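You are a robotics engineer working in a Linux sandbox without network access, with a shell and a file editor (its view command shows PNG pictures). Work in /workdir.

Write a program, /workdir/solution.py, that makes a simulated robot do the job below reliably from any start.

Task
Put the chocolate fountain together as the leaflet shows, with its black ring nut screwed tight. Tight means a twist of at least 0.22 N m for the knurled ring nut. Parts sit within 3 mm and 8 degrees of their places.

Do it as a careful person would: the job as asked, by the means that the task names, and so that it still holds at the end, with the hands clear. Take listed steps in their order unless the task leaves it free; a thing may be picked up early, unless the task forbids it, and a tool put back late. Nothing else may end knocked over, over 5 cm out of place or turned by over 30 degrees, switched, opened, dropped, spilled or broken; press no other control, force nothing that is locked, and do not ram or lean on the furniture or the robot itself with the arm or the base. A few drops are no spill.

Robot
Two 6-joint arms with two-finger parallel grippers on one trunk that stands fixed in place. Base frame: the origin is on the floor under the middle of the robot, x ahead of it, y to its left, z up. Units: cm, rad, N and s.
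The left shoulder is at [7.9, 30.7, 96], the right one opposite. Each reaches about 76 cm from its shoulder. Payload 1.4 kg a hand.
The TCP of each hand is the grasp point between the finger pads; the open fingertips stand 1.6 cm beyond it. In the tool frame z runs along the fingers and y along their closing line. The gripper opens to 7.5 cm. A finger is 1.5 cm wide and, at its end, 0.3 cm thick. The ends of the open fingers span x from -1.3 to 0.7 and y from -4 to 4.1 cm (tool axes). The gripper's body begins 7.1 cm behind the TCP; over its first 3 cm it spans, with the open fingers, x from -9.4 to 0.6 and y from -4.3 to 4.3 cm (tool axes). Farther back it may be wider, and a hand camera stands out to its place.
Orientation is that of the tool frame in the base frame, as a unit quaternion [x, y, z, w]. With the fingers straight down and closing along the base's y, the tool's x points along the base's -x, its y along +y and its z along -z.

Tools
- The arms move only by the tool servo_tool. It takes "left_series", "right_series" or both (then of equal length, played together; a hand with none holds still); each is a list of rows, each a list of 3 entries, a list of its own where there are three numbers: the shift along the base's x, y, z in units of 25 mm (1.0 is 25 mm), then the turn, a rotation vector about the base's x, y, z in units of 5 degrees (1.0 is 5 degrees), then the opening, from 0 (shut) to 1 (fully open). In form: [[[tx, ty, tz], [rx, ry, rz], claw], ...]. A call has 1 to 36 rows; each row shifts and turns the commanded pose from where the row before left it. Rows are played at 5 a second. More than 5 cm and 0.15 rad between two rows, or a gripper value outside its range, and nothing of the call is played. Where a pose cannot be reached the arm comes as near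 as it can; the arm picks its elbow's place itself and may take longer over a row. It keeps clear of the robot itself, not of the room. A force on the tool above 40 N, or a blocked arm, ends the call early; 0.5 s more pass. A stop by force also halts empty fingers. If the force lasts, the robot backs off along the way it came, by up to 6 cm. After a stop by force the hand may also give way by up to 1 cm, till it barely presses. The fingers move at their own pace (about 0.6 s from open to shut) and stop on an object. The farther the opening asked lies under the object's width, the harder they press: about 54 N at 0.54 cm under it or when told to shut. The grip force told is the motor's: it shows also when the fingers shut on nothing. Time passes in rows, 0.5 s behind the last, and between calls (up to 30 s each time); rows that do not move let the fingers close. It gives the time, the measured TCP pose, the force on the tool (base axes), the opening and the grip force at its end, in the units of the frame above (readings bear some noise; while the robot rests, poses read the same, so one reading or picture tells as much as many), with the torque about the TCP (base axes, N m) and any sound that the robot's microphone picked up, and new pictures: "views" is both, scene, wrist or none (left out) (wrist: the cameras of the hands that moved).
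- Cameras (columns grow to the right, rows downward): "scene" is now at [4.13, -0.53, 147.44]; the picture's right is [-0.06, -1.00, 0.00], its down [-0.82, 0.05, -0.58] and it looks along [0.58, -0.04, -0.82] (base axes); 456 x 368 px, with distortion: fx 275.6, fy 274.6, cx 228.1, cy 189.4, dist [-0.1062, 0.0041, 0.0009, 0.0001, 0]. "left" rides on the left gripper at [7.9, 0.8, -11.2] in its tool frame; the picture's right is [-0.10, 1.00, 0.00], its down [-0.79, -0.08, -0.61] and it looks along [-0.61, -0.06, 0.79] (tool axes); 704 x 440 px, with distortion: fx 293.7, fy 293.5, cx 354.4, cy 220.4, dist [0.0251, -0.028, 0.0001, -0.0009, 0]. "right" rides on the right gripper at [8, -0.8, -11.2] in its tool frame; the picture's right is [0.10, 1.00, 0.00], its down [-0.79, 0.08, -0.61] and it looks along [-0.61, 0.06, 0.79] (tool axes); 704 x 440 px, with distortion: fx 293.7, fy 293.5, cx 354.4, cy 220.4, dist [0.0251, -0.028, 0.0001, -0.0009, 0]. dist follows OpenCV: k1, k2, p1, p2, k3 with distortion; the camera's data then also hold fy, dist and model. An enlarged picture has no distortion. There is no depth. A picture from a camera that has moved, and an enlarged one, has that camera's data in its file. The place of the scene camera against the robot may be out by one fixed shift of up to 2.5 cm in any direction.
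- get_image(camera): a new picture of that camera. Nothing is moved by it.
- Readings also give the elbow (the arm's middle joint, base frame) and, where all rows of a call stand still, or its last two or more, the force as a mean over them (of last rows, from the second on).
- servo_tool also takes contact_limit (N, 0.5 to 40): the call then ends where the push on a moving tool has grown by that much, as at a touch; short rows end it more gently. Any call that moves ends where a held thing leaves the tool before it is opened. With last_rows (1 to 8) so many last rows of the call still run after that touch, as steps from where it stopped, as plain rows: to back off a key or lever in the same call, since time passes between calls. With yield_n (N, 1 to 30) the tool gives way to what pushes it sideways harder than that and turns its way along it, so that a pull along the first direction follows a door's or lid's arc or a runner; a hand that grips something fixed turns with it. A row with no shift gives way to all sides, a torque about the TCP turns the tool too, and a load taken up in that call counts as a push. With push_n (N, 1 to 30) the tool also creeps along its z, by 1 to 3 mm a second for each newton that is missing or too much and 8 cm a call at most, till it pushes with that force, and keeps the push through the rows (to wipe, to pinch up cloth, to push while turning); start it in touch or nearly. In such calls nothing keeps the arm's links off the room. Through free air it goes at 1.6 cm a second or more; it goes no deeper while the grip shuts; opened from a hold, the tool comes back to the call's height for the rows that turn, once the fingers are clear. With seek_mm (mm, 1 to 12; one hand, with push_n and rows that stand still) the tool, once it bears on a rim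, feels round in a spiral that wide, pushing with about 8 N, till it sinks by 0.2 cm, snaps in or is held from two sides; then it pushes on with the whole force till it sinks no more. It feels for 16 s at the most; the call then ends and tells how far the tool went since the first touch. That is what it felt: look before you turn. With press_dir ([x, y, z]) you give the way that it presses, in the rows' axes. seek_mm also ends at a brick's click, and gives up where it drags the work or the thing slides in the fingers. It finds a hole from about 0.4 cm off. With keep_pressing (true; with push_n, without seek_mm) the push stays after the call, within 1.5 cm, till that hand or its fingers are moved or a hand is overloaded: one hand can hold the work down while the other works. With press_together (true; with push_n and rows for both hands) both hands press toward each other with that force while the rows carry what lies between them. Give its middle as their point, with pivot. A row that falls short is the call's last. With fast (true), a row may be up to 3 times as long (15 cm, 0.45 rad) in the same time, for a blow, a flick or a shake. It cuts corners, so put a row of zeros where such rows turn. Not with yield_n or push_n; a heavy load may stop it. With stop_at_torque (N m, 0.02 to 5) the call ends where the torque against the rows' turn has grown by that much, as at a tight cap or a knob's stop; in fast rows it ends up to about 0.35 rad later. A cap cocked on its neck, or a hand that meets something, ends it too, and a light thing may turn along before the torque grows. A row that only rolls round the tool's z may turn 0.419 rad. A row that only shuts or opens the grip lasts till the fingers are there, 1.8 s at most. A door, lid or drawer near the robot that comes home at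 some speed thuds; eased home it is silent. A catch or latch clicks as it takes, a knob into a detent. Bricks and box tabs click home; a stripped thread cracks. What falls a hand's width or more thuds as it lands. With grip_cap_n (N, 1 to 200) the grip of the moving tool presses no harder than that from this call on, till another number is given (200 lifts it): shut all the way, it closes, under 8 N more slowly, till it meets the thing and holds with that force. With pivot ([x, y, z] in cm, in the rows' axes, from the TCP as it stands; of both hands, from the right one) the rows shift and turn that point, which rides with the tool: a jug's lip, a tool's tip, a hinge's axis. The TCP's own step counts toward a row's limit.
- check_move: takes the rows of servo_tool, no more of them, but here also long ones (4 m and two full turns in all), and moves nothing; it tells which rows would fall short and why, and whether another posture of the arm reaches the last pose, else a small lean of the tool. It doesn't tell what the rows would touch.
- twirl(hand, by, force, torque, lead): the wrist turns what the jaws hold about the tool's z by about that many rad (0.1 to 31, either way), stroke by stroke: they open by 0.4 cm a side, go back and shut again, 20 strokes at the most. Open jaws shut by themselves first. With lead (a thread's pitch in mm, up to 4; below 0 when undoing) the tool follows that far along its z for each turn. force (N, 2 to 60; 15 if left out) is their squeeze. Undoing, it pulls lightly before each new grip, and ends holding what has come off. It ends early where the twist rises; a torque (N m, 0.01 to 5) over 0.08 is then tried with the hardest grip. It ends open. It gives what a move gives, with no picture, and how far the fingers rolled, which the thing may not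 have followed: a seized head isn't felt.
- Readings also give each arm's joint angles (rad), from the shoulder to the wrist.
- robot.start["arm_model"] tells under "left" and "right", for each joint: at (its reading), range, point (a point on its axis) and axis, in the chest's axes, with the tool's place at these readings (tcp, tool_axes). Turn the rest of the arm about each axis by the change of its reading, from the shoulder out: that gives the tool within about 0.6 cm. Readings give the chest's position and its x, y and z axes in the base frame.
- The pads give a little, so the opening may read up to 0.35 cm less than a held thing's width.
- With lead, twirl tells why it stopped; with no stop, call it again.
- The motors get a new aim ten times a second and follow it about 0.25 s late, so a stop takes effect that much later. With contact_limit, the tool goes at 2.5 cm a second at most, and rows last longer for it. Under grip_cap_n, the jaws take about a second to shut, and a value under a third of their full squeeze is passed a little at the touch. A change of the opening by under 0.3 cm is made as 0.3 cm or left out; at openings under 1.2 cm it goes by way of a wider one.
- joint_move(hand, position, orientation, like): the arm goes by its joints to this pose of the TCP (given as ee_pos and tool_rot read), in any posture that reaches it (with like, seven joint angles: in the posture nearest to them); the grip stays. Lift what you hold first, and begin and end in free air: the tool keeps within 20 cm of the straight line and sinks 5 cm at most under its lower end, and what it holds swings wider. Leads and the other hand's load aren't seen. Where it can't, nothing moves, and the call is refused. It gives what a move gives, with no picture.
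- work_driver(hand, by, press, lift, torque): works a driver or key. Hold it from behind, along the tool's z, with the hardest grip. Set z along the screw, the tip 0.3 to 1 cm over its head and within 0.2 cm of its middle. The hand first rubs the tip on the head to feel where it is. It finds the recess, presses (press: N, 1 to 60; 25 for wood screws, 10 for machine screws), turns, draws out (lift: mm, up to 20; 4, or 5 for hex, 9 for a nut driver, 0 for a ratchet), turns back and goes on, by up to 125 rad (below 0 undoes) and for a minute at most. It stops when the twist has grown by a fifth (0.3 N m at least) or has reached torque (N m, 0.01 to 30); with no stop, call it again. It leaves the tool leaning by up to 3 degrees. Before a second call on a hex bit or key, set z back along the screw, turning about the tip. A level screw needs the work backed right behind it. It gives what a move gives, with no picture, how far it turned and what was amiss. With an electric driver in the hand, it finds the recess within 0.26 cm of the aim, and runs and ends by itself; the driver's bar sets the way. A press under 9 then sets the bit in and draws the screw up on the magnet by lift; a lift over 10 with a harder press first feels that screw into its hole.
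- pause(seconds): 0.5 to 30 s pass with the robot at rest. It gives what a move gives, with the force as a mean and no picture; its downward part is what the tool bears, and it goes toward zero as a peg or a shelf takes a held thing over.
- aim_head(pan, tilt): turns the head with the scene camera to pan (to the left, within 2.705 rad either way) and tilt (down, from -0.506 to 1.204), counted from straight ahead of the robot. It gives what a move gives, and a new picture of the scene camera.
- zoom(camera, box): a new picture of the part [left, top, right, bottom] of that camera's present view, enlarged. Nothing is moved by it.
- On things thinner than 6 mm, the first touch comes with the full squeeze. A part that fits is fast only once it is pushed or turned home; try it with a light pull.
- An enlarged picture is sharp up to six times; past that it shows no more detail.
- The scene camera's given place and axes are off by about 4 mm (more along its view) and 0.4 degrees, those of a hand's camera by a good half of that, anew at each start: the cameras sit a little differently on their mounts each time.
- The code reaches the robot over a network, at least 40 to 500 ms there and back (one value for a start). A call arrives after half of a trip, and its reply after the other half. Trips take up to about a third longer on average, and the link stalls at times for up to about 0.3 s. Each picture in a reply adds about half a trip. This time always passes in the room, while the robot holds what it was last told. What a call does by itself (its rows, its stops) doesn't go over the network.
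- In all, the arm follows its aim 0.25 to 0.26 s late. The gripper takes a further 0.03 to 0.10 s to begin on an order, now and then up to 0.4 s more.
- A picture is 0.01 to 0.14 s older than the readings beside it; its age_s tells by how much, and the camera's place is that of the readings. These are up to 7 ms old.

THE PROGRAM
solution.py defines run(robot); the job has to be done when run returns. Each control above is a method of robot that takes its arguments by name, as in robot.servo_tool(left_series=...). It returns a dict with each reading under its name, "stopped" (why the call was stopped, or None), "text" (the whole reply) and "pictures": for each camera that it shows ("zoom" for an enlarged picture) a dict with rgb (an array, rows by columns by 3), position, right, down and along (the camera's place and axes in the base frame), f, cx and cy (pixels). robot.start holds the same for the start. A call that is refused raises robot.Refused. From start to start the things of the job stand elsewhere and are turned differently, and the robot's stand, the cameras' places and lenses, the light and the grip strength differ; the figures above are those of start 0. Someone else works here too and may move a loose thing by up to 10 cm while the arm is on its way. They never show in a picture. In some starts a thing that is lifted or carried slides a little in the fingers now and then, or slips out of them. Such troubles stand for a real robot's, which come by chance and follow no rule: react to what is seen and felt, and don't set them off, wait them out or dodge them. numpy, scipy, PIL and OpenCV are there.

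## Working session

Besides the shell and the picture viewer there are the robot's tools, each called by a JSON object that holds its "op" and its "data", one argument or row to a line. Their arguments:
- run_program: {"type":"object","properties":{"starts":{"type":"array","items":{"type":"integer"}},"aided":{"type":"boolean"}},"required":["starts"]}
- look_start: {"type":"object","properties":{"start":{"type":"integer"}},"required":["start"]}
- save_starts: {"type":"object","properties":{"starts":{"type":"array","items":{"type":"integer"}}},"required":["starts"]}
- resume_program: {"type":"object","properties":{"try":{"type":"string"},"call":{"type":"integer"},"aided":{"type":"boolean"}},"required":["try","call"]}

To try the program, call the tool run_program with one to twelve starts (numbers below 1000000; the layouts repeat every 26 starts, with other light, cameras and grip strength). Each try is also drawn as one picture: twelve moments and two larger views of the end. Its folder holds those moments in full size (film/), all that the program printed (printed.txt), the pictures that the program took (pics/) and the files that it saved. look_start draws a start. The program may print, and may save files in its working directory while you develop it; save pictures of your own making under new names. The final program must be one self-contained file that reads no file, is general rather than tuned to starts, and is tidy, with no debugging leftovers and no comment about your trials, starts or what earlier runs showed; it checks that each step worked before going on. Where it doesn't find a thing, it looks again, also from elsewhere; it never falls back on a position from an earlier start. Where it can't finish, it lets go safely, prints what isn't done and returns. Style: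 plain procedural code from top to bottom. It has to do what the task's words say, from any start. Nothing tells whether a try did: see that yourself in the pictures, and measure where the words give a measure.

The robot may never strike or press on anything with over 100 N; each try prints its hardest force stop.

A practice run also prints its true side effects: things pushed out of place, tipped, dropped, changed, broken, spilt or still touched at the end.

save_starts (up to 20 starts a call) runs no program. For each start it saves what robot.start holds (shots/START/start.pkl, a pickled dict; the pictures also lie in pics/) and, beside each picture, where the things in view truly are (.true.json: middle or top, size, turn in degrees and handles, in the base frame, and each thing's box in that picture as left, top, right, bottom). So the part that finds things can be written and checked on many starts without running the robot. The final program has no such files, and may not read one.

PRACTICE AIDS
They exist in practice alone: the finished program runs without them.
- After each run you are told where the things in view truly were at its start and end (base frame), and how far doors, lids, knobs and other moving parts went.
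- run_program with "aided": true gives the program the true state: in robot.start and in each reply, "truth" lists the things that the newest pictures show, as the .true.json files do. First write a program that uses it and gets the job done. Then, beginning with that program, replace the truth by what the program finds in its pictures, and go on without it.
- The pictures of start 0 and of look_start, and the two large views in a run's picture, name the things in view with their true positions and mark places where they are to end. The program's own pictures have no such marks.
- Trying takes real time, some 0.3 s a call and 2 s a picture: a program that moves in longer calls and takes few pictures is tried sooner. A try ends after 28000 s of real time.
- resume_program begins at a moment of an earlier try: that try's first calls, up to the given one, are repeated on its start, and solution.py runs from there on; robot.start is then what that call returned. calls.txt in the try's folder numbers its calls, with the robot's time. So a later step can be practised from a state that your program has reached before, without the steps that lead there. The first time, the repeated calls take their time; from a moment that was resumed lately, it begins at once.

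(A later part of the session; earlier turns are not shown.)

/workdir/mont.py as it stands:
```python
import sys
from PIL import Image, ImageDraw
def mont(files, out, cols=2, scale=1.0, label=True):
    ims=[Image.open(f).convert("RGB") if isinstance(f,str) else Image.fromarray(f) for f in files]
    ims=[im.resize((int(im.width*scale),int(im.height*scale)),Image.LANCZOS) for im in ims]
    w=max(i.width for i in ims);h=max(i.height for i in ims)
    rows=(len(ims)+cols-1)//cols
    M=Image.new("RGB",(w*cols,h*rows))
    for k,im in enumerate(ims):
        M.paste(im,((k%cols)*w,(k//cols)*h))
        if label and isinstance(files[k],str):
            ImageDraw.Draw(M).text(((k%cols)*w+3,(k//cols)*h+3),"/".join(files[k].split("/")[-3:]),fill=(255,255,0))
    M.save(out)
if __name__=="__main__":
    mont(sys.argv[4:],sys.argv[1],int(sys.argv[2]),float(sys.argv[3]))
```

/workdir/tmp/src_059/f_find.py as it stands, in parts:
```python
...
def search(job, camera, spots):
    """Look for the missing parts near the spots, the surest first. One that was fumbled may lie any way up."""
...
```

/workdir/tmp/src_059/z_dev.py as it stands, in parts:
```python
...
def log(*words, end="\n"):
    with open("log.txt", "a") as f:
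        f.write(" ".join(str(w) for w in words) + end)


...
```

{"op": "run_program", "data": {
  "starts": [168,169,170,171,172,173,174,175,176,177,178,179],
  "aided": true
}}

```text
start 168: the program ran to its end; ended at 1118 s after 639 calls; force stops 0; side effects: none; picture: runs/059_start168/film.png
truly, at the start (base frame, cm): fountain base middle [44.7, 11.8, 78.3], turned 60.0 degrees; fountain basin middle [50.8, 37.6, 76.7], turned 80.0 degrees; fountain auger middle [45.9, -23.1, 82.8], turned -93.0 degrees; fountain column middle [66.7, -20.3, 82.1], turned -118.0 degrees; large fountain tier middle [58.7, -7.4, 76.9], turned -94.0 degrees; medium fountain tier middle [31.9, -22.8, 77.1], turned -141.0 degrees; small fountain tier middle [54.8, -29.9, 76.9], turned -38.0 degrees; fountain crown middle [30.1, 47.1, 76.6], turned 145.0 degrees; knurled ring nut middle [29.6, 29.0, 75.6], turned 23.0 degrees; green draining board middle [44.6, 37.8, 74.5], turned -85.0 degrees; green peg board middle [44.8, -15.5, 75.3], turned -93.0 degrees
truly, at the end (base frame, cm): fountain base middle [44.7, 11.9, 78.3], turned 59.0 degrees; fountain basin middle [44.4, 12.0, 81.9], turned 40.0 degrees; fountain auger middle [44.4, 12.0, 88.0], turned -58.0 degrees; fountain column middle [44.4, 12.0, 88.3], turned -91.0 degrees; large fountain tier middle [44.4, 12.0, 86.5], turned -90.0 degrees; medium fountain tier middle [44.4, 12.1, 89.7], turned -102.0 degrees; small fountain tier middle [44.4, 12.1, 92.9], turned 54.0 degrees; fountain crown middle [44.4, 12.0, 96.6], turned 41.0 degrees; knurled ring nut middle [44.4, 12.0, 81.4], turned 85.0 degrees
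 1116 FINAL basin -0.00 nut 0.01 auger 0.02 colum 0.00 large 0.00 mediu -0.04 small -0.04 crown -0.00
The fountain is together and its nut is tight.
sim 1116 s, looks 178

start 169: the program ran to its end; ended at 1123 s after 637 calls; force stops 0; side effects: none; picture: runs/059_start169/film.png
truly, at the start (base frame, cm): fountain base middle [47.2, 4.7, 78.3], turned -73.0 degrees; fountain basin middle [50.8, 41.2, 76.7], turned 160.0 degrees; fountain auger middle [44.5, -33.7, 82.8], turned -90.0 degrees; fountain column middle [66.0, -10.1, 82.1], turned 164.0 degrees; large fountain tier middle [55.3, -26.5, 77.1], turned 103.0 degrees; medium fountain tier middle [31.2, -18.7, 77.1], turned -160.0 degrees; small fountain tier middle [29.9, -34.2, 77.1], turned 12.0 degrees; fountain crown middle [33.5, 34.6, 76.6], turned -104.0 degrees; knurled ring nut middle [34.9, 25.3, 75.8], turned -90.0 degrees; green peg board middle [43.0, -26.2, 75.3], turned -90.0 degrees; green draining board middle [47.0, 33.0, 74.5], turned -104.0 degrees
truly, at the end (base frame, cm): fountain base middle [47.2, 4.6, 78.3], turned -75.0 degrees; fountain basin middle [47.5, 4.8, 81.9], turned 113.0 degrees; fountain auger middle [47.5, 4.7, 88.0], turned -19.0 degrees; fountain column middle [47.5, 4.7, 88.3], turned -173.0 degrees; large fountain tier middle [47.5, 4.8, 86.5], turned 141.0 degrees; medium fountain tier middle [47.6, 4.7, 89.7], turned -129.0 degrees; small fountain tier middle [47.6, 4.8, 92.9], turned 120.0 degrees; fountain crown middle [47.5, 4.7, 96.6], turned 158.0 degrees; knurled ring nut middle [47.5, 4.7, 81.4], turned -121.0 degrees
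 1120 FINAL basin -0.01 nut 0.01 auger 0.01 colum -0.01 large 0.02 mediu -0.04 small -0.04 crown 0.01
The fountain is together and its nut is tight.
sim 1120 s, looks 183

start 170: the program ran to its end; ended at 1125 s after 686 calls; force stops 0; side effects: none; picture: runs/059_start170/film.png
truly, at the start (base frame, cm): fountain base middle [46.9, 14.4, 78.3], turned -89.0 degrees; fountain basin middle [55.6, 53.9, 76.7], turned -113.0 degrees; fountain auger middle [53.8, -21.1, 82.8], turned -92.0 degrees; fountain column middle [66.4, -19.2, 83.1], turned -3.0 degrees; large fountain tier middle [61.1, -4.9, 77.1], turned 52.0 degrees; medium fountain tier middle [37.9, -2.0, 76.7], turned 155.0 degrees; small fountain tier middle [35.5, -20.9, 76.8], turned 92.0 degrees; fountain crown middle [35.2, 55.4, 76.2], turned -136.0 degrees; knurled ring nut middle [37.0, 35.9, 75.8], turned -51.0 degrees; green peg board middle [52.5, -13.6, 75.3], turned -92.0 degrees; green draining board middle [50.1, 43.4, 74.5], turned -86.0 degrees
truly, at the end (base frame, cm): fountain base middle [46.8, 14.4, 78.3], turned -91.0 degrees; fountain basin middle [47.2, 14.4, 81.9], turned -129.0 degrees; fountain auger middle [47.1, 14.4, 88.0], turned -34.0 degrees; fountain column middle [47.1, 14.4, 88.3], turned 35.0 degrees; large fountain tier middle [47.2, 14.4, 86.5], turned 54.0 degrees; medium fountain tier middle [47.2, 14.4, 89.7], turned 178.0 degrees; small fountain tier middle [47.2, 14.4, 92.9], turned 166.0 degrees; fountain crown middle [47.1, 14.4, 96.6], turned 140.0 degrees; knurled ring nut middle [47.1, 14.4, 81.4], turned -89.0 degrees
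basin: the left arm was stopped: stopped in row 7 (left hand): the held thing left the tool; the commanded pose is now the measured one
  112 TROUBLE 
 1123 FINAL basin 0.00 nut 0.01 auger 0.02 colum 0.01 large -0.01 mediu -0.06 small -0.07 crown -0.02
The fountain is together and its nut is tight.
sim 1123 s, looks 193

start 171: the program ran to its end; ended at 936 s after 626 calls; force stops 0; side effects: none; picture: runs/059_start171/film.png
truly, at the start (base frame, cm): fountain base middle [37.0, 10.9, 78.3], turned 12.0 degrees; fountain basin middle [41.6, 47.1, 76.7], turned 177.0 degrees; fountain auger middle [42.6, -25.0, 82.8], turned -90.0 degrees; fountain column middle [54.2, -20.2, 83.1], turned 135.0 degrees; large fountain tier middle [57.9, -6.8, 76.7], turned -91.0 degrees; medium fountain tier middle [36.7, -10.5, 77.1], turned -113.0 degrees; small fountain tier middle [26.6, -23.8, 77.1], turned -103.0 degrees; fountain crown middle [27.4, 52.4, 76.3], turned -2.0 degrees; knurled ring nut middle [26.1, 42.9, 75.8], turned 120.0 degrees; green peg board middle [41.1, -17.5, 75.3], turned -90.0 degrees; green draining board middle [39.7, 38.3, 74.5], turned -95.0 degrees
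truly, at the end (base frame, cm): fountain base middle [37.0, 11.1, 78.3], turned 9.0 degrees; fountain basin middle [37.0, 11.3, 81.9], turned 134.0 degrees; fountain auger middle [37.0, 11.3, 88.0], turned -47.0 degrees; fountain column middle [37.0, 11.4, 88.3], turned 178.0 degrees; large fountain tier middle [37.0, 11.4, 86.5], turned -60.0 degrees; medium fountain tier middle [37.0, 11.4, 89.7], turned -107.0 degrees; small fountain tier middle [37.0, 11.3, 92.9], turned -43.0 degrees; fountain crown middle [37.0, 11.3, 96.6], turned -135.0 degrees; knurled ring nut middle [37.0, 11.4, 81.4], turned -10.0 degrees; green draining board middle [39.7, 38.3, 74.5], turned -95.0 degrees
  935 FINAL basin -0.01 nut 0.02 auger 0.01 colum -0.03 large 0.03 mediu 0.00 small -0.02 crown 0.04
The fountain is together and its nut is tight.
sim 935 s, looks 175

start 172: the program ran to its end; ended at 1001 s after 629 calls; force stops 0; side effects: none; picture: runs/059_start172/film.png
truly, at the start (base frame, cm): fountain base middle [50.5, 9.6, 78.3], turned -90.0 degrees; fountain basin middle [48.1, 28.6, 76.7], turned -97.0 degrees; fountain auger middle [44.6, -25.1, 82.8], turned -93.0 degrees; fountain column middle [68.2, -26.1, 82.1], turned 25.0 degrees; large fountain tier middle [56.1, -8.5, 76.9], turned 137.0 degrees; medium fountain tier middle [30.1, -6.8, 76.9], turned -35.0 degrees; small fountain tier middle [34.6, -26.8, 77.1], turned -119.0 degrees; fountain crown middle [38.9, 45.2, 76.6], turned -167.0 degrees; knurled ring nut middle [29.7, 43.8, 75.8], turned -111.0 degrees; green peg board middle [43.5, -17.5, 75.3], turned -93.0 degrees; green draining board middle [43.4, 36.9, 74.5], turned -92.0 degrees
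truly, at the end (base frame, cm): fountain base middle [50.5, 9.6, 78.3], turned -90.0 degrees; fountain basin middle [50.9, 9.6, 81.9], turned -114.0 degrees; fountain auger middle [50.8, 9.6, 88.0], turned -32.0 degrees; fountain column middle [50.8, 9.6, 88.3], turned 64.0 degrees; large fountain tier middle [50.8, 9.7, 86.5], turned 145.0 degrees; medium fountain tier middle [50.8, 9.6, 89.7], turned 8.0 degrees; small fountain tier middle [50.8, 9.6, 92.9], turned -81.0 degrees; fountain crown middle [50.8, 9.6, 96.6], turned 142.0 degrees; knurled ring nut middle [50.8, 9.6, 81.4], turned 156.0 degrees; green draining board middle [43.4, 36.9, 74.5], turned -92.0 degrees
  999 FINAL basin -0.03 nut -0.00 auger 0.03 colum -0.00 large -0.02 mediu -0.03 small -0.04 crown 0.01
The fountain is together and its nut is tight.
sim 999 s, looks 178

start 173: the program ran to its end; ended at 1321 s after 900 calls; force stops 0; side effects: none; picture: runs/059_start173/film.png
truly, at the start (base frame, cm): fountain base middle [53.4, 17.1, 78.3], turned -126.0 degrees; fountain basin middle [56.5, 47.4, 76.7], turned -176.0 degrees; fountain auger middle [52.5, -18.9, 82.8], turned -90.0 degrees; fountain column middle [70.6, -14.3, 82.1], turned -89.0 degrees; large fountain tier middle [58.5, -6.4, 77.1], turned -90.0 degrees; medium fountain tier middle [40.0, -2.5, 77.1], turned -135.0 degrees; small fountain tier middle [42.0, -21.6, 77.1], turned -179.0 degrees; fountain crown middle [37.6, 54.7, 76.6], turned -151.0 degrees; knurled ring nut middle [36.6, 33.5, 75.7], turned -121.0 degrees; green peg board middle [51.0, -11.4, 75.3], turned -90.0 degrees; green draining board middle [51.4, 43.8, 74.5], turned -86.0 degrees
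truly, at the end (base frame, cm): fountain base middle [53.4, 17.2, 78.3], turned -127.0 degrees; fountain basin middle [53.7, 17.0, 81.9], turned 149.0 degrees; fountain auger middle [53.7, 17.0, 88.0], turned -64.0 degrees; fountain column middle [53.7, 17.0, 88.3], turned -57.0 degrees; large fountain tier middle [53.7, 17.0, 86.5], turned -71.0 degrees; medium fountain tier middle [53.7, 17.0, 89.7], turned -108.0 degrees; small fountain tier middle [53.7, 17.0, 92.9], turned -140.0 degrees; fountain crown middle [53.7, 17.0, 96.6], turned 155.0 degrees; knurled ring nut middle [53.7, 17.0, 81.4], turned -110.0 degrees
nut: the nut is not to be seen in its seat
  185 TROUBLE 
nut: the nut is not to be seen in its seat
  281 TROUBLE 
nut: the nut is not to be seen in its seat
  367 TROUBLE 
auger: the auger is not in its seat
  878 TROUBLE 
medium tier: the left arm was stopped: stopped in row 6 (left hand): the held thing left the tool; the commanded pose is now the measured one
 1079 TROUBLE 
 1319 FINAL basin 0.00 nut 0.01 auger 0.03 colum 0.03 large -0.02 mediu -0.06 small -0.07 crown -0.02
The fountain is together and its nut is tight.
sim 1319 s, looks 253

start 174: the program ran to its end; ended at 991 s after 641 calls; force stops 0; side effects: none; picture: runs/059_start174/film.png
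truly, at the start (base frame, cm): fountain base middle [39.4, 4.0, 78.3], turned 79.0 degrees; fountain basin middle [52.9, 27.1, 76.7], turned -91.0 degrees; fountain auger middle [50.2, -34.0, 82.8], turned -85.0 degrees; fountain column middle [62.0, -31.3, 83.1], turned 139.0 degrees; large fountain tier middle [54.8, -15.5, 77.1], turned -160.0 degrees; medium fountain tier middle [33.6, -15.0, 76.7], turned 170.0 degrees; small fountain tier middle [37.0, -32.0, 77.1], turned -73.0 degrees; fountain crown middle [33.9, 28.3, 76.6], turned -140.0 degrees; knurled ring nut middle [37.8, 41.8, 75.4], turned 179.0 degrees; green peg board middle [48.1, -26.7, 75.3], turned -85.0 degrees; green draining board middle [48.1, 27.2, 74.5], turned -91.0 degrees
truly, at the end (base frame, cm): fountain base middle [39.4, 4.0, 78.3], turned 77.0 degrees; fountain basin middle [39.1, 4.0, 81.9], turned -128.0 degrees; fountain auger middle [39.1, 4.1, 88.0], turned 16.0 degrees; fountain column middle [39.1, 4.1, 88.3], turned -174.0 degrees; large fountain tier middle [39.1, 4.2, 86.5], turned -131.0 degrees; medium fountain tier middle [39.2, 4.1, 89.7], turned 143.0 degrees; small fountain tier middle [39.1, 4.1, 92.9], turned -71.0 degrees; fountain crown middle [39.1, 4.1, 96.6], turned 138.0 degrees; knurled ring nut middle [39.1, 4.1, 81.4], turned 105.0 degrees
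  990 FINAL basin -0.01 nut 0.02 auger 0.01 colum -0.03 large 0.00 mediu -0.02 small -0.03 crown 0.03
The fountain is together and its nut is tight.
sim 990 s, looks 176

start 175: the program ran to its end; ended at 1072 s after 614 calls; force stops 0; side effects: none; picture: runs/059_start175/film.png
truly, at the start (base frame, cm): fountain base middle [36.4, 5.4, 78.3], turned -147.0 degrees; fountain basin middle [43.3, 46.2, 76.7], turned 8.0 degrees; fountain auger middle [40.4, -31.0, 82.8], turned -90.0 degrees; fountain column middle [53.1, -30.7, 83.1], turned -7.0 degrees; large fountain tier middle [48.1, -16.7, 77.1], turned -49.0 degrees; medium fountain tier middle [26.9, -21.9, 77.1], turned -4.0 degrees; small fountain tier middle [29.0, -35.4, 77.1], turned -134.0 degrees; fountain crown middle [27.5, 43.5, 76.6], turned 63.0 degrees; knurled ring nut middle [26.2, 33.5, 75.6], turned 95.0 degrees; green peg board middle [38.8, -23.5, 75.3], turned -90.0 degrees; green draining board middle [41.7, 37.3, 74.5], turned -83.0 degrees
truly, at the end (base frame, cm): fountain base middle [36.4, 5.4, 78.3], turned -148.0 degrees; fountain basin middle [36.5, 5.2, 81.9], turned -52.0 degrees; fountain auger middle [36.6, 5.1, 88.0], turned -30.0 degrees; fountain column middle [36.6, 5.2, 88.3], turned 39.0 degrees; large fountain tier middle [36.6, 5.2, 86.5], turned -28.0 degrees; medium fountain tier middle [36.6, 5.1, 89.7], turned 37.0 degrees; small fountain tier middle [36.6, 5.1, 92.9], turned -12.0 degrees; fountain crown middle [36.6, 5.1, 96.6], turned -64.0 degrees; knurled ring nut middle [36.6, 5.1, 81.4], turned -146.0 degrees; green draining board middle [41.7, 37.3, 74.5], turned -83.0 degrees
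 1070 FINAL basin -0.02 nut 0.02 auger 0.01 colum -0.05 large 0.06 mediu 0.01 small 0.01 crown 0.06
The fountain is together and its nut is tight.
sim 1070 s, looks 172

start 176: the program ran to its end; ended at 1155 s after 706 calls; force stops 0; side effects: none; picture: runs/059_start176/film.png
truly, at the start (base frame, cm): fountain base middle [42.5, 10.4, 78.3], turned -158.0 degrees; fountain basin middle [53.9, 45.8, 76.7], turned 76.0 degrees; fountain auger middle [52.6, -25.0, 82.8], turned -90.0 degrees; fountain column middle [71.1, -5.1, 82.1], turned -82.0 degrees; large fountain tier middle [58.6, -12.5, 77.1], turned -90.0 degrees; medium fountain tier middle [35.6, -8.6, 76.8], turned -125.0 degrees; small fountain tier middle [44.0, -27.3, 77.1], turned 120.0 degrees; fountain crown middle [38.6, 50.8, 76.3], turned -82.0 degrees; knurled ring nut middle [37.0, 26.0, 75.6], turned 142.0 degrees; green peg board middle [51.1, -17.5, 75.3], turned -90.0 degrees; green draining board middle [50.6, 37.4, 74.5], turned -89.0 degrees
truly, at the end (base frame, cm): fountain base middle [42.6, 10.7, 78.3], turned -160.0 degrees; fountain basin middle [42.7, 10.4, 81.9], turned 34.0 degrees; fountain auger middle [42.7, 10.4, 88.0], turned -44.0 degrees; fountain column middle [42.7, 10.4, 88.3], turned -30.0 degrees; large fountain tier middle [42.7, 10.4, 86.5], turned -61.0 degrees; medium fountain tier middle [42.6, 10.4, 89.7], turned -149.0 degrees; small fountain tier middle [42.7, 10.5, 92.9], turned 163.0 degrees; fountain crown middle [42.7, 10.4, 96.6], turned -156.0 degrees; knurled ring nut middle [42.7, 10.4, 81.4], turned -174.0 degrees
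nut: the nut is not in the fingers as it should be
  173 TROUBLE 
nut: the nut is not in the fingers as it should be
  188 TROUBLE 
 1153 FINAL basin 0.00 nut 0.01 auger 0.01 colum 0.01 large -0.01 mediu -0.06 small -0.05 crown -0.00
The fountain is together and its nut is tight.
sim 1153 s, looks 209

start 177: the program ran to its end; ended at 938 s after 623 calls; force stops 0; side effects: none; picture: runs/059_start177/film.png
truly, at the start (base frame, cm): fountain base middle [47.0, 22.6, 78.3], turned 90.0 degrees; fountain basin middle [50.7, 49.8, 76.7], turned -95.0 degrees; fountain auger middle [48.5, -15.9, 82.8], turned -88.0 degrees; fountain column middle [61.0, -11.9, 83.1], turned 66.0 degrees; large fountain tier middle [61.7, 0.9, 76.8], turned 83.0 degrees; medium fountain tier middle [30.7, -1.3, 77.0], turned -23.0 degrees; small fountain tier middle [30.6, -14.8, 76.9], turned -15.0 degrees; fountain crown middle [37.5, 60.9, 76.6], turned -51.0 degrees; knurled ring nut middle [30.5, 52.2, 75.7], turned -40.0 degrees; green draining board middle [45.9, 50.2, 74.5], turned -95.0 degrees; green peg board middle [46.8, -8.4, 75.3], turned -88.0 degrees
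truly, at the end (base frame, cm): fountain base middle [47.0, 22.6, 78.3], turned 88.0 degrees; fountain basin middle [46.8, 22.6, 81.9], turned -125.0 degrees; fountain auger middle [46.7, 22.7, 88.0], turned -34.0 degrees; fountain column middle [46.7, 22.6, 88.3], turned 83.0 degrees; large fountain tier middle [46.7, 22.6, 86.5], turned 74.0 degrees; medium fountain tier middle [46.8, 22.7, 89.7], turned 62.0 degrees; small fountain tier middle [46.7, 22.6, 92.9], turned 69.0 degrees; fountain crown middle [46.7, 22.6, 96.6], turned -108.0 degrees; knurled ring nut middle [46.7, 22.7, 81.4], turned -166.0 degrees; green draining board middle [45.9, 50.2, 74.5], turned -95.0 degrees
  936 FINAL basin -0.01 nut 0.02 auger 0.02 colum 0.01 large -0.01 mediu -0.03 small -0.03 crown 0.02
The fountain is together and its nut is tight.
sim 936 s, looks 174

start 178: the program ran to its end; ended at 1123 s after 637 calls; force stops 0; side effects: none; picture: runs/059_start178/film.png
truly, at the start (base frame, cm): fountain base middle [47.7, 14.7, 78.3], turned -85.0 degrees; fountain basin middle [58.1, 45.6, 76.7], turned -172.0 degrees; fountain auger middle [55.0, -22.3, 82.8], turned -95.0 degrees; fountain column middle [62.3, -19.7, 83.1], turned 162.0 degrees; large fountain tier middle [65.4, -7.3, 77.1], turned 121.0 degrees; medium fountain tier middle [44.3, -11.1, 77.1], turned 33.0 degrees; small fountain tier middle [42.5, -24.3, 77.1], turned -3.0 degrees; fountain crown middle [41.2, 32.5, 76.6], turned 24.0 degrees; knurled ring nut middle [52.2, 31.0, 75.8], turned 92.0 degrees
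truly, at the end (base frame, cm): fountain base middle [47.6, 14.7, 78.3], turned -86.0 degrees; fountain basin middle [48.0, 14.7, 81.9], turned 152.0 degrees; fountain auger middle [47.9, 14.7, 88.0], turned -30.0 degrees; fountain column middle [47.9, 14.7, 88.3], turned -158.0 degrees; large fountain tier middle [48.0, 14.8, 86.5], turned 137.0 degrees; medium fountain tier middle [48.0, 14.7, 89.7], turned 61.0 degrees; small fountain tier middle [48.0, 14.7, 92.9], turned 33.0 degrees; fountain crown middle [47.9, 14.7, 96.6], turned 24.0 degrees; knurled ring nut middle [47.9, 14.8, 81.4], turned 43.0 degrees
 1121 FINAL basin -0.01 nut 0.01 auger 0.02 colum 0.02 large -0.03 mediu -0.04 small -0.05 crown -0.01
The fountain is together and its nut is tight.
sim 1121 s, looks 178

start 179: the program ran to its end; ended at 1232 s after 738 calls; force stops 0; side effects: none; picture: runs/059_start179/film.png
truly, at the start (base frame, cm): fountain base middle [53.1, 8.2, 78.3], turned 81.0 degrees; fountain basin middle [57.8, 43.4, 76.7], turned 2.0 degrees; fountain auger middle [47.6, -30.0, 82.8], turned -90.0 degrees; fountain column middle [66.9, -28.9, 82.1], turned -58.0 degrees; large fountain tier middle [57.8, -11.3, 76.8], turned 48.0 degrees; medium fountain tier middle [31.2, -8.3, 76.7], turned -62.0 degrees; small fountain tier middle [30.4, -29.4, 77.0], turned -74.0 degrees; fountain crown middle [34.3, 40.2, 76.3], turned -159.0 degrees; knurled ring nut middle [40.7, 22.4, 75.8], turned 39.0 degrees; green peg board middle [46.1, -22.5, 75.3], turned -90.0 degrees; green draining board middle [50.8, 33.3, 74.5], turned -87.0 degrees
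truly, at the end (base frame, cm): fountain base middle [53.2, 8.2, 78.3], turned 81.0 degrees; fountain basin middle [52.9, 8.3, 81.9], turned -47.0 degrees; fountain auger middle [52.9, 8.3, 88.0], turned -40.0 degrees; fountain column middle [52.9, 8.3, 88.3], turned -19.0 degrees; large fountain tier middle [53.0, 8.3, 86.5], turned 49.0 degrees; medium fountain tier middle [53.0, 8.3, 89.7], turned -18.0 degrees; small fountain tier middle [52.9, 8.3, 92.9], turned -8.0 degrees; fountain crown middle [52.9, 8.3, 96.6], turned 75.0 degrees; knurled ring nut middle [52.9, 8.3, 81.4], turned 87.0 degrees
basin: the left arm was stopped: stopped in row 5 (left hand): the held thing left the tool; the commanded pose is now the measured one
   98 TROUBLE 
nut: the nut is not to be seen in its seat
  288 TROUBLE 
 1230 FINAL basin -0.01 nut 0.02 auger 0.02 colum 0.02 large -0.03 mediu -0.06 small -0.07 crown -0.00
The fountain is together and its nut is tight.
sim 1230 s, looks 206
```

```bash
cd /workdir; awk '/SAVED 9/,/SAVED 8/' runs/059_start173/log.txt | grep -v "travel\|   step \|TEXT" | grep -v "s: \(auger\|colum\|large\|mediu\|small\|crown\)" | cut -c1-130 | head -110
```

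```text
  124 SAVED 9
  124 look 24 s: basin s0.73 n470 odd0.5 d0.08 0.1deg 
           base s0.56 n180 odd0.7 d0.06 0.2deg 
  124 look 25 s: nut s0.54 n181 odd0.2 d0.16 0.1deg 
  124 loose nut [-17.32  16.13  -4.79] 18.3 deg
  124 TAKE nut left tilt 0.41 heading -0.71 [36.7 32.8 76.7]
  134 look 32 l: nut s0.55 n280 odd2.4 d1.03 0.5deg 
  138 look 33 l: nut s0.58 n389 odd1.4 d0.29 0.1deg 
  144 grip 5.62 56.9
  146 look 34 l: nut s0.59 n343 odd2.0 d0.36 0.4deg 
  146 in hand [-0.01 -0.35 -0.02] [0.3 0.2 0. ]
  146 carry merit 1.49 heading -0.07
  151 look 35 l: nut s0.61 n340 odd0.5 d0.01 0.2deg 
  151 in hand [-0.  0.  0.] [ 0.1 -0.   0. ]
  151 look 36 s: basin s0.63 n293 odd0.5 d0.05 0.1deg 
           base s0.52 n122 odd0.4 d0.02 0.1deg 
           nut s0.56 n63 odd0.9 d0.35 0.5deg 
  151 look 37 l: nut s0.61 n260 odd0.3 d0.01 0.0deg 
           basin s0.68 n269 odd1.3 d0.27 0.1deg 
           base s0.55 n158 odd1.3 d0.08 0.3deg 
  151 off [0.2  0.28 6.01]
  159 look 38 s: basin s0.73 n291 odd0.1 d0.02 0.0deg 
           base s0.47 n90 odd0.6 d0.02 0.1deg 
           nut s0.52 n54 odd0.5 d0.04 0.1deg 
  159 look 39 l: nut s0.56 n235 odd0.3 d0.00 0.1deg 
           basin s0.64 n340 odd1.3 d0.05 0.0deg 
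           base s0.45 n73 odd0.5 d0.02 0.1deg 
  159 off [-0.    0.04  2.86]
  169    move l 3 [ 0.1   0.05 -0.62] [-0.  -0.8 -0. ] [-0.1, -0.2, 1.1] stopped in row 3 (left hand): it sank and bears again, or
  169    stepseek [0.19, 0.09, 1.2] 1.2deg [-0.13, 0.27, 5.04]
  170 pressed 0.64 at 1.82 sank [-3.74, 1.21, -0.34]
  175 pressed 1.19 at 1.19  [-3.35, 1.41, -0.54]
  179 look 40 l: nut s0.14 n321 odd0.0 d0.47 1.6deg REJECTED
           basin s0.75 n173 odd0.2 d0.01 0.1deg 
           base s0.50 n148 odd1.2 d0.04 0.2deg 
  185 look 41 s: base s0.53 n136 odd0.6 d0.08 0.2deg 
           basin s0.74 n464 odd0.6 d0.01 0.1deg 
           nut s0.15 n164 odd0.0 d0.97 1.3deg REJECTED
  185 TROUBLE 
  185 SAVED t185
  185 look 42 s: basin s0.73 n463 odd0.3 d0.03 0.1deg 
           base s0.51 n128 odd0.3 d0.04 0.0deg 
  185 look 43 s: nut s0.15 n134 odd0.0 d0.26 1.6deg REJECTED
  185 hits nut 0.38 (54,17 t12)
  185 look 50 s: nut s0.51 n163 odd1.0 d0.72 0.4deg 
  185 hits
  185 loose nut [-0.16 -0.03  1.33] 11.6 deg
  185 TAKE nut left tilt 0.54 heading -0.27 [53.8 16.6 82.9]
  213 look 51 l: nut s0.62 n243 odd0.9 d0.18 0.4deg 
  215 look 52 l: nut s0.61 n330 odd0.5 d0.07 0.1deg 
  220 grip 5.64 57.1
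  222 look 53 l: nut s0.17 n343 odd0.0 d0.32 5.5deg REJECTED
  222 look 54 l: nut s0.59 n349 odd6.9 d0.11 8.6deg REJECTED
  222 look 55 l: nut s0.17 n343 odd0.0 d0.29 5.7deg REJECTED
  222 look 56 l: nut s0.59 n349 odd6.9 d0.11 8.6deg REJECTED
  222 look 57 s: nut s0.37 n114 odd0.0 d0.33 7.0deg REJECTED
  222 look 58 l: nut s0.59 n342 odd4.9 d0.10 8.6deg 
  222 in hand [ 0.41 -0.41  0.1 ] [3.3 7.8 0.2]
  222 carry merit 1.44 heading -0.27
  230 look 59 l: nut s0.59 n352 odd1.2 d0.01 0.4deg 
  230 in hand [-0. -0.  0.] [ 0.2 -0.1 -0. ]
  230 look 60 s: basin s0.64 n289 odd0.6 d0.03 0.1deg 
           base s0.52 n151 odd0.3 d0.01 0.1deg 
           nut s0.57 n89 odd0.8 d0.16 0.3deg 
  230 look 61 l: nut s0.61 n259 odd0.7 d0.02 0.2deg 
           basin s0.70 n252 odd0.9 d0.06 0.0deg 
           base s0.58 n128 odd0.8 d0.05 0.1deg 
  230 off [0.06 0.26 5.87]
  239 look 62 s: basin s0.70 n261 odd0.3 d0.02 0.1deg 
           base s0.47 n109 odd0.3 d0.01 0.0deg 
           nut s0.55 n72 odd0.6 d0.05 0.1deg 
  239 look 63 l: nut s0.56 n235 odd0.3 d0.00 0.1deg 
           basin s0.65 n320 odd1.1 d0.05 0.1deg 
           base s0.43 n64 odd0.3 d0.01 0.0deg 
  239 off [-0.11 -0.01  2.83]
  264    stepseek [0.39, -0.35, 1.12] 3.4deg [-2.29, 0.63, 7.61]
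  266 pressed 0.62 at 1.72 sank [-2.74, 2.09, 1.6]
  271 pressed 1.16 at 1.15  [-0.17, 1.11, 1.88]
  274 look 64 l: nut s0.13 n302 odd0.0 d0.90 2.7deg REJECTED
           basin s0.69 n172 odd0.6 d0.08 0.1deg 
           base s0.42 n151 odd1.0 d0.02 0.2deg 
  281 look 65 s: base s0.48 n139 odd0.8 d0.07 0.1deg 
           basin s0.74 n464 odd0.7 d0.01 0.1deg 
           nut s0.15 n164 odd0.0 d0.12 0.3deg REJECTED
  281 TROUBLE 
  281 SAVED t280
  281 look 66 s: basin s0.74 n461 odd0.3 d0.02 0.0deg 
           base s0.44 n130 odd0.4 d0.03 0.0deg 
  281 look 67 s: nut s0.17 n133 odd0.0 d0.68 1.4deg REJECTED
  281 hits
  281 look 74 s: nut s0.55 n157 odd1.0 d0.73 0.4deg 
  281 hits
  281 loose nut [ 0.08 -0.01  1.21] 20.7 deg
  281 TAKE nut left tilt 0.68 heading -0.27 [54.  16.7 82.8]
  310 look 75 l: nut s0.60 n241 odd1.1 d0.25 0.4deg 
  314 look 76 l: nut s0.61 n320 odd0.9 d0.17 0.3deg 
  320 grip 5.67 57.2
  322 look 77 l: nut s0.62 n319 odd2.3 d0.08 2.1deg 
  322 in hand [ 0.1  -0.37 -0.05] [0.8 1.8 0. ]
  322 carry merit 1.44 heading -0.27
  324 look 78 l: nut s0.65 n313 odd0.7 d0.01 0.2deg 
  324 in hand [-0. -0.  0.] [ 0.1 -0.1 -0. ]
  324 look 79 s: basin s0.64 n244 odd0.5 d0.02 0.1deg 
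           base s0.52 n136 odd0.3 d0.01 0.0deg 
           nut s0.60 n62 odd0.5 d0.16 0.1deg 
  324 look 80 l: nut s0.63 n200 odd0.8 d0.03 0.2deg 
           basin s0.68 n280 odd1.3 d0.14 0.3deg 
           base s0.58 n156 odd0.6 d0.02 0.2deg 
  324 off [0.26 0.01 5.72]
  334 look 81 s: basin s0.69 n247 odd0.2 d0.00 0.1deg 
```

```bash
cd /workdir && awk '/SAVED 9/,/SAVED 8/' runs/059_start173/log.txt | grep -v "travel\|   step \|TEXT" | grep -v "s: \(auger\|colum\|large\|mediu\|small\|crown\)" | cut -c1-130 | tail -n +111 | grep "seek\|pressed\|TROUBLE\|loose\|SEATED\|TAKE\|off\|REJ"; echo ---179; awk '/SAVED 9/,/SAVED 8/' runs/059_start179/log.txt | grep "seek\|pressed\|TROUBLE\|loose\|SEATED\|TAKE\|off\|nut.*REJ" | cut -c1-120; echo ---176; awk '/SAVED 9/,/SAVED 8/' runs/059_start176/log.txt | grep "seek\|pressed\|TROUBLE\|loose\|SEATED\|TAKE\|off\|nut s\|grip\|in hand\|ASIDE" | cut -c1-120 | head -48; D=runs/059_start173/dbg; python mont.py tmp/m.png 3 0.6 $D/039.jpg $D/040.jpg $D/051.jpg $D/064.jpg $D/075.jpg $D/076.jpg
```

```text
  334 off [0.01 0.12 3.05]
  351    stepseek [0.24, -0.02, 1.1] 4.6deg [-2.84, 0.4, 6.96]
  352 pressed 0.82 at 1.81 sank [-2.36, 0.58, -0.07]
  357 pressed 1.16 at 1.09  [-2.13, 0.37, -0.01]
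  360 look 83 l: nut s0.14 n301 odd0.0 d0.21 3.3deg REJECTED
           nut s0.16 n164 odd0.0 d0.08 0.4deg REJECTED
  367 TROUBLE 
  367 look 86 s: nut s0.17 n134 odd0.0 d1.00 1.2deg REJECTED
  367 look 93 s: nut s0.18 n146 odd0.0 d0.44 20.8deg REJECTED
  367 loose nut [-0.1   0.01  1.23] 10.0 deg
  367 TAKE nut left tilt 0.54 heading -0.07 [53.8 16.7 82.8]
  422 off [0.14 0.03 6.13]
  431 off [0.07 0.05 2.94]
  446    stepseek [-0.09, -0.1, 0.81] 0.4deg [-3.05, 0.82, 6.84]
  447 pressed 0.92 at 1.80 sank [0.31, 0.3, 0.1]
  452 pressed 1.16 at 0.77  [-3.17, 0.83, -1.74]
  462 SEATED nut [-0.03  0.    0.8 ] 0.3 deg
---179
  206 loose nut [-12.58  13.87  -4.81] 0.1 deg
  206 TAKE nut left tilt 0.41 heading -0.20 [40.4 23.  77. ]
  231 off [0.16 0.52 6.1 ]
  244 off [-0.09 -0.13  2.62]
  269    stepseek [0.2, 0.0, 1.11] 0.8deg [-2.77, 1.71, 7.9]
  271 pressed 0.66 at 1.68 sank [-3.96, 1.61, 1.35]
  276 pressed 1.12 at 1.12  [-2.76, 0.5, 0.9]
  280 look 55 l: nut s0.12 n311 odd0.0 d1.04 2.9deg REJECTED
           nut s0.15 n145 odd0.0 d0.83 0.9deg REJECTED
  288 TROUBLE 
  288 look 58 s: nut s0.14 n120 odd0.0 d0.32 0.3deg REJECTED
  288 loose nut [-0.33 -0.06  1.64] 14.6 deg
  288 TAKE nut left tilt 0.54 heading -0.22 [52.6  9.1 83.6]
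  335 off [0.31 0.38 5.87]
  345 off [ 0.07 -0.11  3.13]
  358 pressed 0.86 at 0.76  [-3.05, 2.65, -2.66]
  370 SEATED nut [-0.02 -0.01  0.78] 0.2 deg
---176
  149 look 29 s: nut s0.52 n183 odd0.2 d0.17 0.0deg 
  149 loose nut [-5.89 15.66 -4.78] 17.5 deg
  149 TAKE nut left tilt 0.27 heading -1.52 [37.4 26.2 77.9]
  161 look 36 l: nut s0.55 n274 odd2.3 d0.92 0.4deg 
  165 look 37 l: nut s0.47 n393 odd0.9 d0.15 0.1deg 
  172 grip 5.46 58.8
  173 look 38 l: nut s0.16 n332 odd0.0 d0.85 5.9deg REJECTED
  173 look 39 l: nut s0.13 n320 odd0.0 d1.02 8.8deg REJECTED
  173 look 40 l: nut s0.17 n331 odd0.0 d0.85 5.9deg REJECTED
  173 look 41 l: nut s0.12 n321 odd0.0 d1.02 8.8deg REJECTED
  173 look 42 s: nut s0.16 n19 odd0.0 d0.47 2.3deg REJECTED
  173 look 43 l: nut s0.21 n303 odd0.0 d1.04 8.0deg REJECTED
  173 TROUBLE 
  183 loose nut [-5.68 15.75  2.49] 17.9 deg
  188 look 45 l: nut s0.15 n303 odd0.0 d0.89 7.0deg REJECTED
  188 look 46 l: nut s0.16 n311 odd0.0 d0.96 7.2deg REJECTED
  188 look 47 l: nut s0.17 n313 odd0.0 d1.60 7.4deg REJECTED
  188 look 48 l: nut s0.21 n307 odd0.0 d1.48 8.5deg REJECTED
  188 look 49 s: nut s0.22 n79 odd0.0 d1.04 1.1deg REJECTED
  188 look 50 l: nut s0.23 n259 odd0.0 d0.93 8.3deg REJECTED
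  188 TROUBLE 
  188 ASIDE [54.8 46.1 77.2] [0. 0. 1.]
  240 pressed 0.78 at 0.90  [1.22, 0.36, -0.05]
  248 look 52 s: nut s0.12 n133 odd0.0 d0.77 1.6deg REJECTED
  248 look 59 s: nut s0.53 n140 odd1.0 d0.80 0.3deg 
  248 loose nut [12.36 37.22 -5.52] 0.3 deg
  248 TAKE nut left tilt 0.27 heading 0.34 [55.7 47.7 77.3]
  278 look 60 l: nut s0.52 n290 odd1.0 d0.52 0.3deg 
  281 look 61 l: nut s0.50 n392 odd0.4 d0.10 0.1deg 
  285 grip 5.61 59.0
  287 look 62 l: nut s0.58 n367 odd0.7 d0.13 0.1deg 
  287 in hand [ 0.11 -0.07  0.09] [ 0.1 -0.4 -0. ]
  294 look 63 l: nut s0.55 n371 odd0.1 d0.01 0.1deg 
  294 in hand [-0.01 -0.    0.  ] [-0.   0.1  0. ]
           nut s0.59 n86 odd0.6 d0.16 0.3deg 
  294 look 65 l: nut s0.56 n284 odd0.5 d0.03 0.1deg 
  294 off [0.37 0.17 6.72]
           nut s0.51 n80 odd0.6 d0.04 0.1deg 
  302 look 67 l: nut s0.53 n247 odd0.2 d0.01 0.0deg 
  302 off [-0.02  0.12  2.59]
  314 pressed 0.83 at 0.79  [-1.59, 0.56, -0.91]
  317 look 68 l: nut s0.70 n315 odd0.5 d0.12 0.0deg 
           nut s0.49 n175 odd1.6 d0.18 0.6deg 
  324 SEATED nut [-0.02  0.01  0.79] 0.2 deg
```

View /workdir/tmp/m.png

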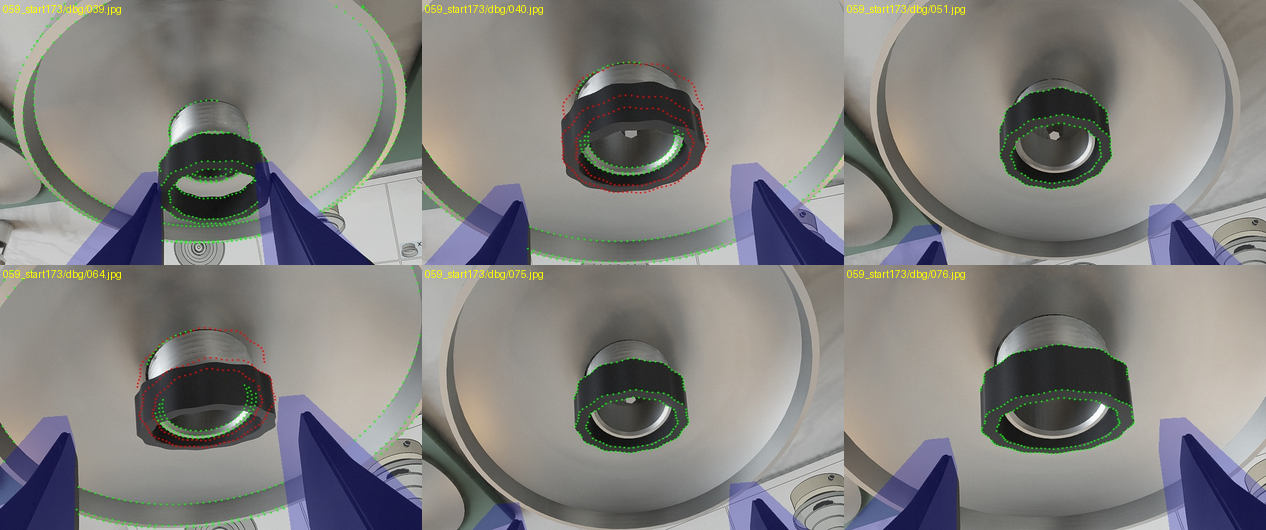

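```bash
cd /workdir && cat > t25.py <<'EOF'
import glob, re
for f in sorted(glob.glob("runs/05[689]_start*/log.txt") + glob.glob("runs/04[3-6]_start*/log.txt")):
    t = open(f).read()
    if "SAVED 9" not in t or "SAVED 8" not in t: continue
    t = t[t.index("SAVED 9"):t.index("SAVED 8")]
    out = []
    for l in t.split("\n"):
        if "TAKE" in l: out.append("|T" + re.search(r"(\w)\w* tilt (\S+)", l).expand(r"\1\2"))
        if "stepseek" in l: out.append("S" + re.search(r"\[(.*?)\] (\S+)deg", l).expand(r"[\1]\2").replace(" ", ""))
        if "pressed" in l: out.append(re.search(r"at (\S+)", l)[1])
        if "TROUBLE" in l: out.append("XX")
    print(f[5:17], *out)
EOF
python t25.py | awk '{ if ($0 ~ /S\[|XX/) print; else n++ } END {print n, "clean"}'; awk '/SAVED 9/,/SAVED 8/' runs/059_start173/log.txt | grep "step\|off\|pressed" | sed -n '5,15p;19,40p' | cut -c1-100
```

```text
046_start0/l |Tl0.41 S[0.15,-0.06,1.2]0.5 1.74 1.15 XX |Tr0.41 S[-0.03,0.02,0.81]0.1 1.74 0.73
046_start11/ |Tl0.41 S[-0.05,0.14,0.83]0.1 1.72 0.72
046_start2/l |Tl0.27 XX |Tl0.27 S[0.0,0.15,0.79]0.2 1.75 0.74
056_start143 |Tl0.27 S[-0.09,-0.09,0.7]1.8 1.76 0.68
056_start144 |Tl0.14 S[-0.05,-0.17,0.72]0.7 1.79 0.73
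056_start145 |Tl0.14 S[-0.13,-0.19,0.75]1.0 1.75 0.81
056_start146 |Tl0.41 S[0.03,0.12,0.82]0.5 1.84 0.73
056_start147 |Tl0.41 S[-0.09,-0.15,0.82]0.4 1.84 0.77
056_start150 |Tl0.27 XX |Tl0.27 XX 0.96 |Tl0.27 0.77
056_start152 |Tl0.14 S[-0.1,-0.08,0.87]0.2 1.82 0.76
056_start153 |Tl0.41 S[-0.06,0.04,0.8]0.4 1.81 0.73
058_start156 |Tl0.41 S[-0.08,-0.1,0.68]1.5 1.75 0.67
059_start169 |Tl0.27 S[-0.14,-0.13,0.68]0.2 1.74 0.70
059_start170 |Tl0.14 S[-0.06,0.1,0.86]0.2 1.82 0.82
059_start173 |Tl0.41 S[0.19,0.09,1.2]1.2 1.82 1.19 XX |Tl0.54 S[0.39,-0.35,1.12]3.4 1.72 1.15 XX |Tl0.68 S[0.24,-0.02,1.1]4.6 1.81 1.09 XX |Tl0.54 S[-0.09,-0.1,0.81]0.4 1.80 0.77
059_start176 |Tl0.27 XX XX 0.90 |Tl0.27 0.79
059_start178 |Tl0.14 S[-0.1,-0.11,0.71]0.3 1.81 0.71
059_start179 |Tl0.41 S[0.2,0.0,1.11]0.8 1.68 1.12 XX |Tl0.54 0.76
20 clean
  159    step [-0.04, 0.01, 2.86] 0.1deg [-1.27, 0.82, 0.22]
  159 off [-0.    0.04  2.86]
  161    step [0.01, 0.07, 2.38] 0.1deg [1.5, -0.35, 0.67]
  162    step [0.02, 0.03, 2.02] 0.1deg [0.2, 0.29, 0.51]
  163    step [0.06, 0.01, 1.86] 0.1deg [1.55, -0.22, 2.29]
  164    step [0.09, 0.0, 1.82] 0.5deg [2.5, -0.72, 4.07]
  169    stepseek [0.19, 0.09, 1.2] 1.2deg [-0.13, 0.27, 5.04]
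  170 pressed 0.64 at 1.82 sank [-3.74, 1.21, -0.34]
  172    step [0.18, 0.09, 1.19] 0.3deg [0.23, 0.31, 2.02]
  173    step [0.15, -0.01, 1.15] 0.2deg [-1.62, 0.27, 3.5]
  174    step [0.18, 0.12, 1.19] 0.2deg [-1.89, 0.43, 4.71]
  236    step [0.14, -0.05, 4.28] 0.5deg [-0.52, 0.28, 0.11]
  237    step [0.02, -0.06, 3.85] 0.4deg [1.16, -0.35, 0.63]
  238    step [-0.03, 0.0, 3.49] 0.3deg [0.67, 0.22, 0.59]
  239    step [-0.11, 0.02, 2.82] 0.5deg [-1.46, 0.11, 0.08]
  239 off [-0.11 -0.01  2.83]
  241    step [0.19, -0.1, 2.72] 0.3deg [0.95, -0.08, 0.37]
  242    step [0.03, -0.06, 2.3] 0.0deg [-0.37, 0.24, 0.21]
  244    step [0.12, -0.05, 1.94] 0.3deg [-0.68, 0.46, 0.88]
  245    step [0.11, -0.08, 1.84] 0.3deg [1.63, -0.59, 1.86]
  246    step [0.16, -0.09, 1.72] 0.5deg [1.23, -0.53, 3.72]
  264    stepseek [0.39, -0.35, 1.12] 3.4deg [-2.29, 0.63, 7.61]
  266 pressed 0.62 at 1.72 sank [-2.74, 2.09, 1.6]
  267    step [0.33, -0.34, 1.17] 0.5deg [-3.09, 2.55, 3.35]
  268    step [0.33, -0.34, 1.16] 0.5deg [-1.53, 1.66, 5.0]
  269    step [0.32, -0.34, 1.15] 0.5deg [-0.71, 1.29, 6.83]
  271 pressed 1.16 at 1.15  [-0.17, 1.11, 1.88]
  324 off [0.26 0.01 5.72]
  329    step [0.04, -0.03, 4.38] 0.3deg [-2.55, 0.69, -0.36]
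  330    step [0.32, -0.08, 4.31] 0.8deg [0.63, -0.21, 0.41]
  332    step [0.09, -0.04, 3.77] 0.2deg [-0.16, -0.17, 0.32]
  333    step [0.02, 0.04, 3.42] 0.1deg [-0.14, 0.07, 0.25]
  334    step [-0.04, 0.03, 3.04] 0.2deg [0.28, 0.44, 0.65]
```

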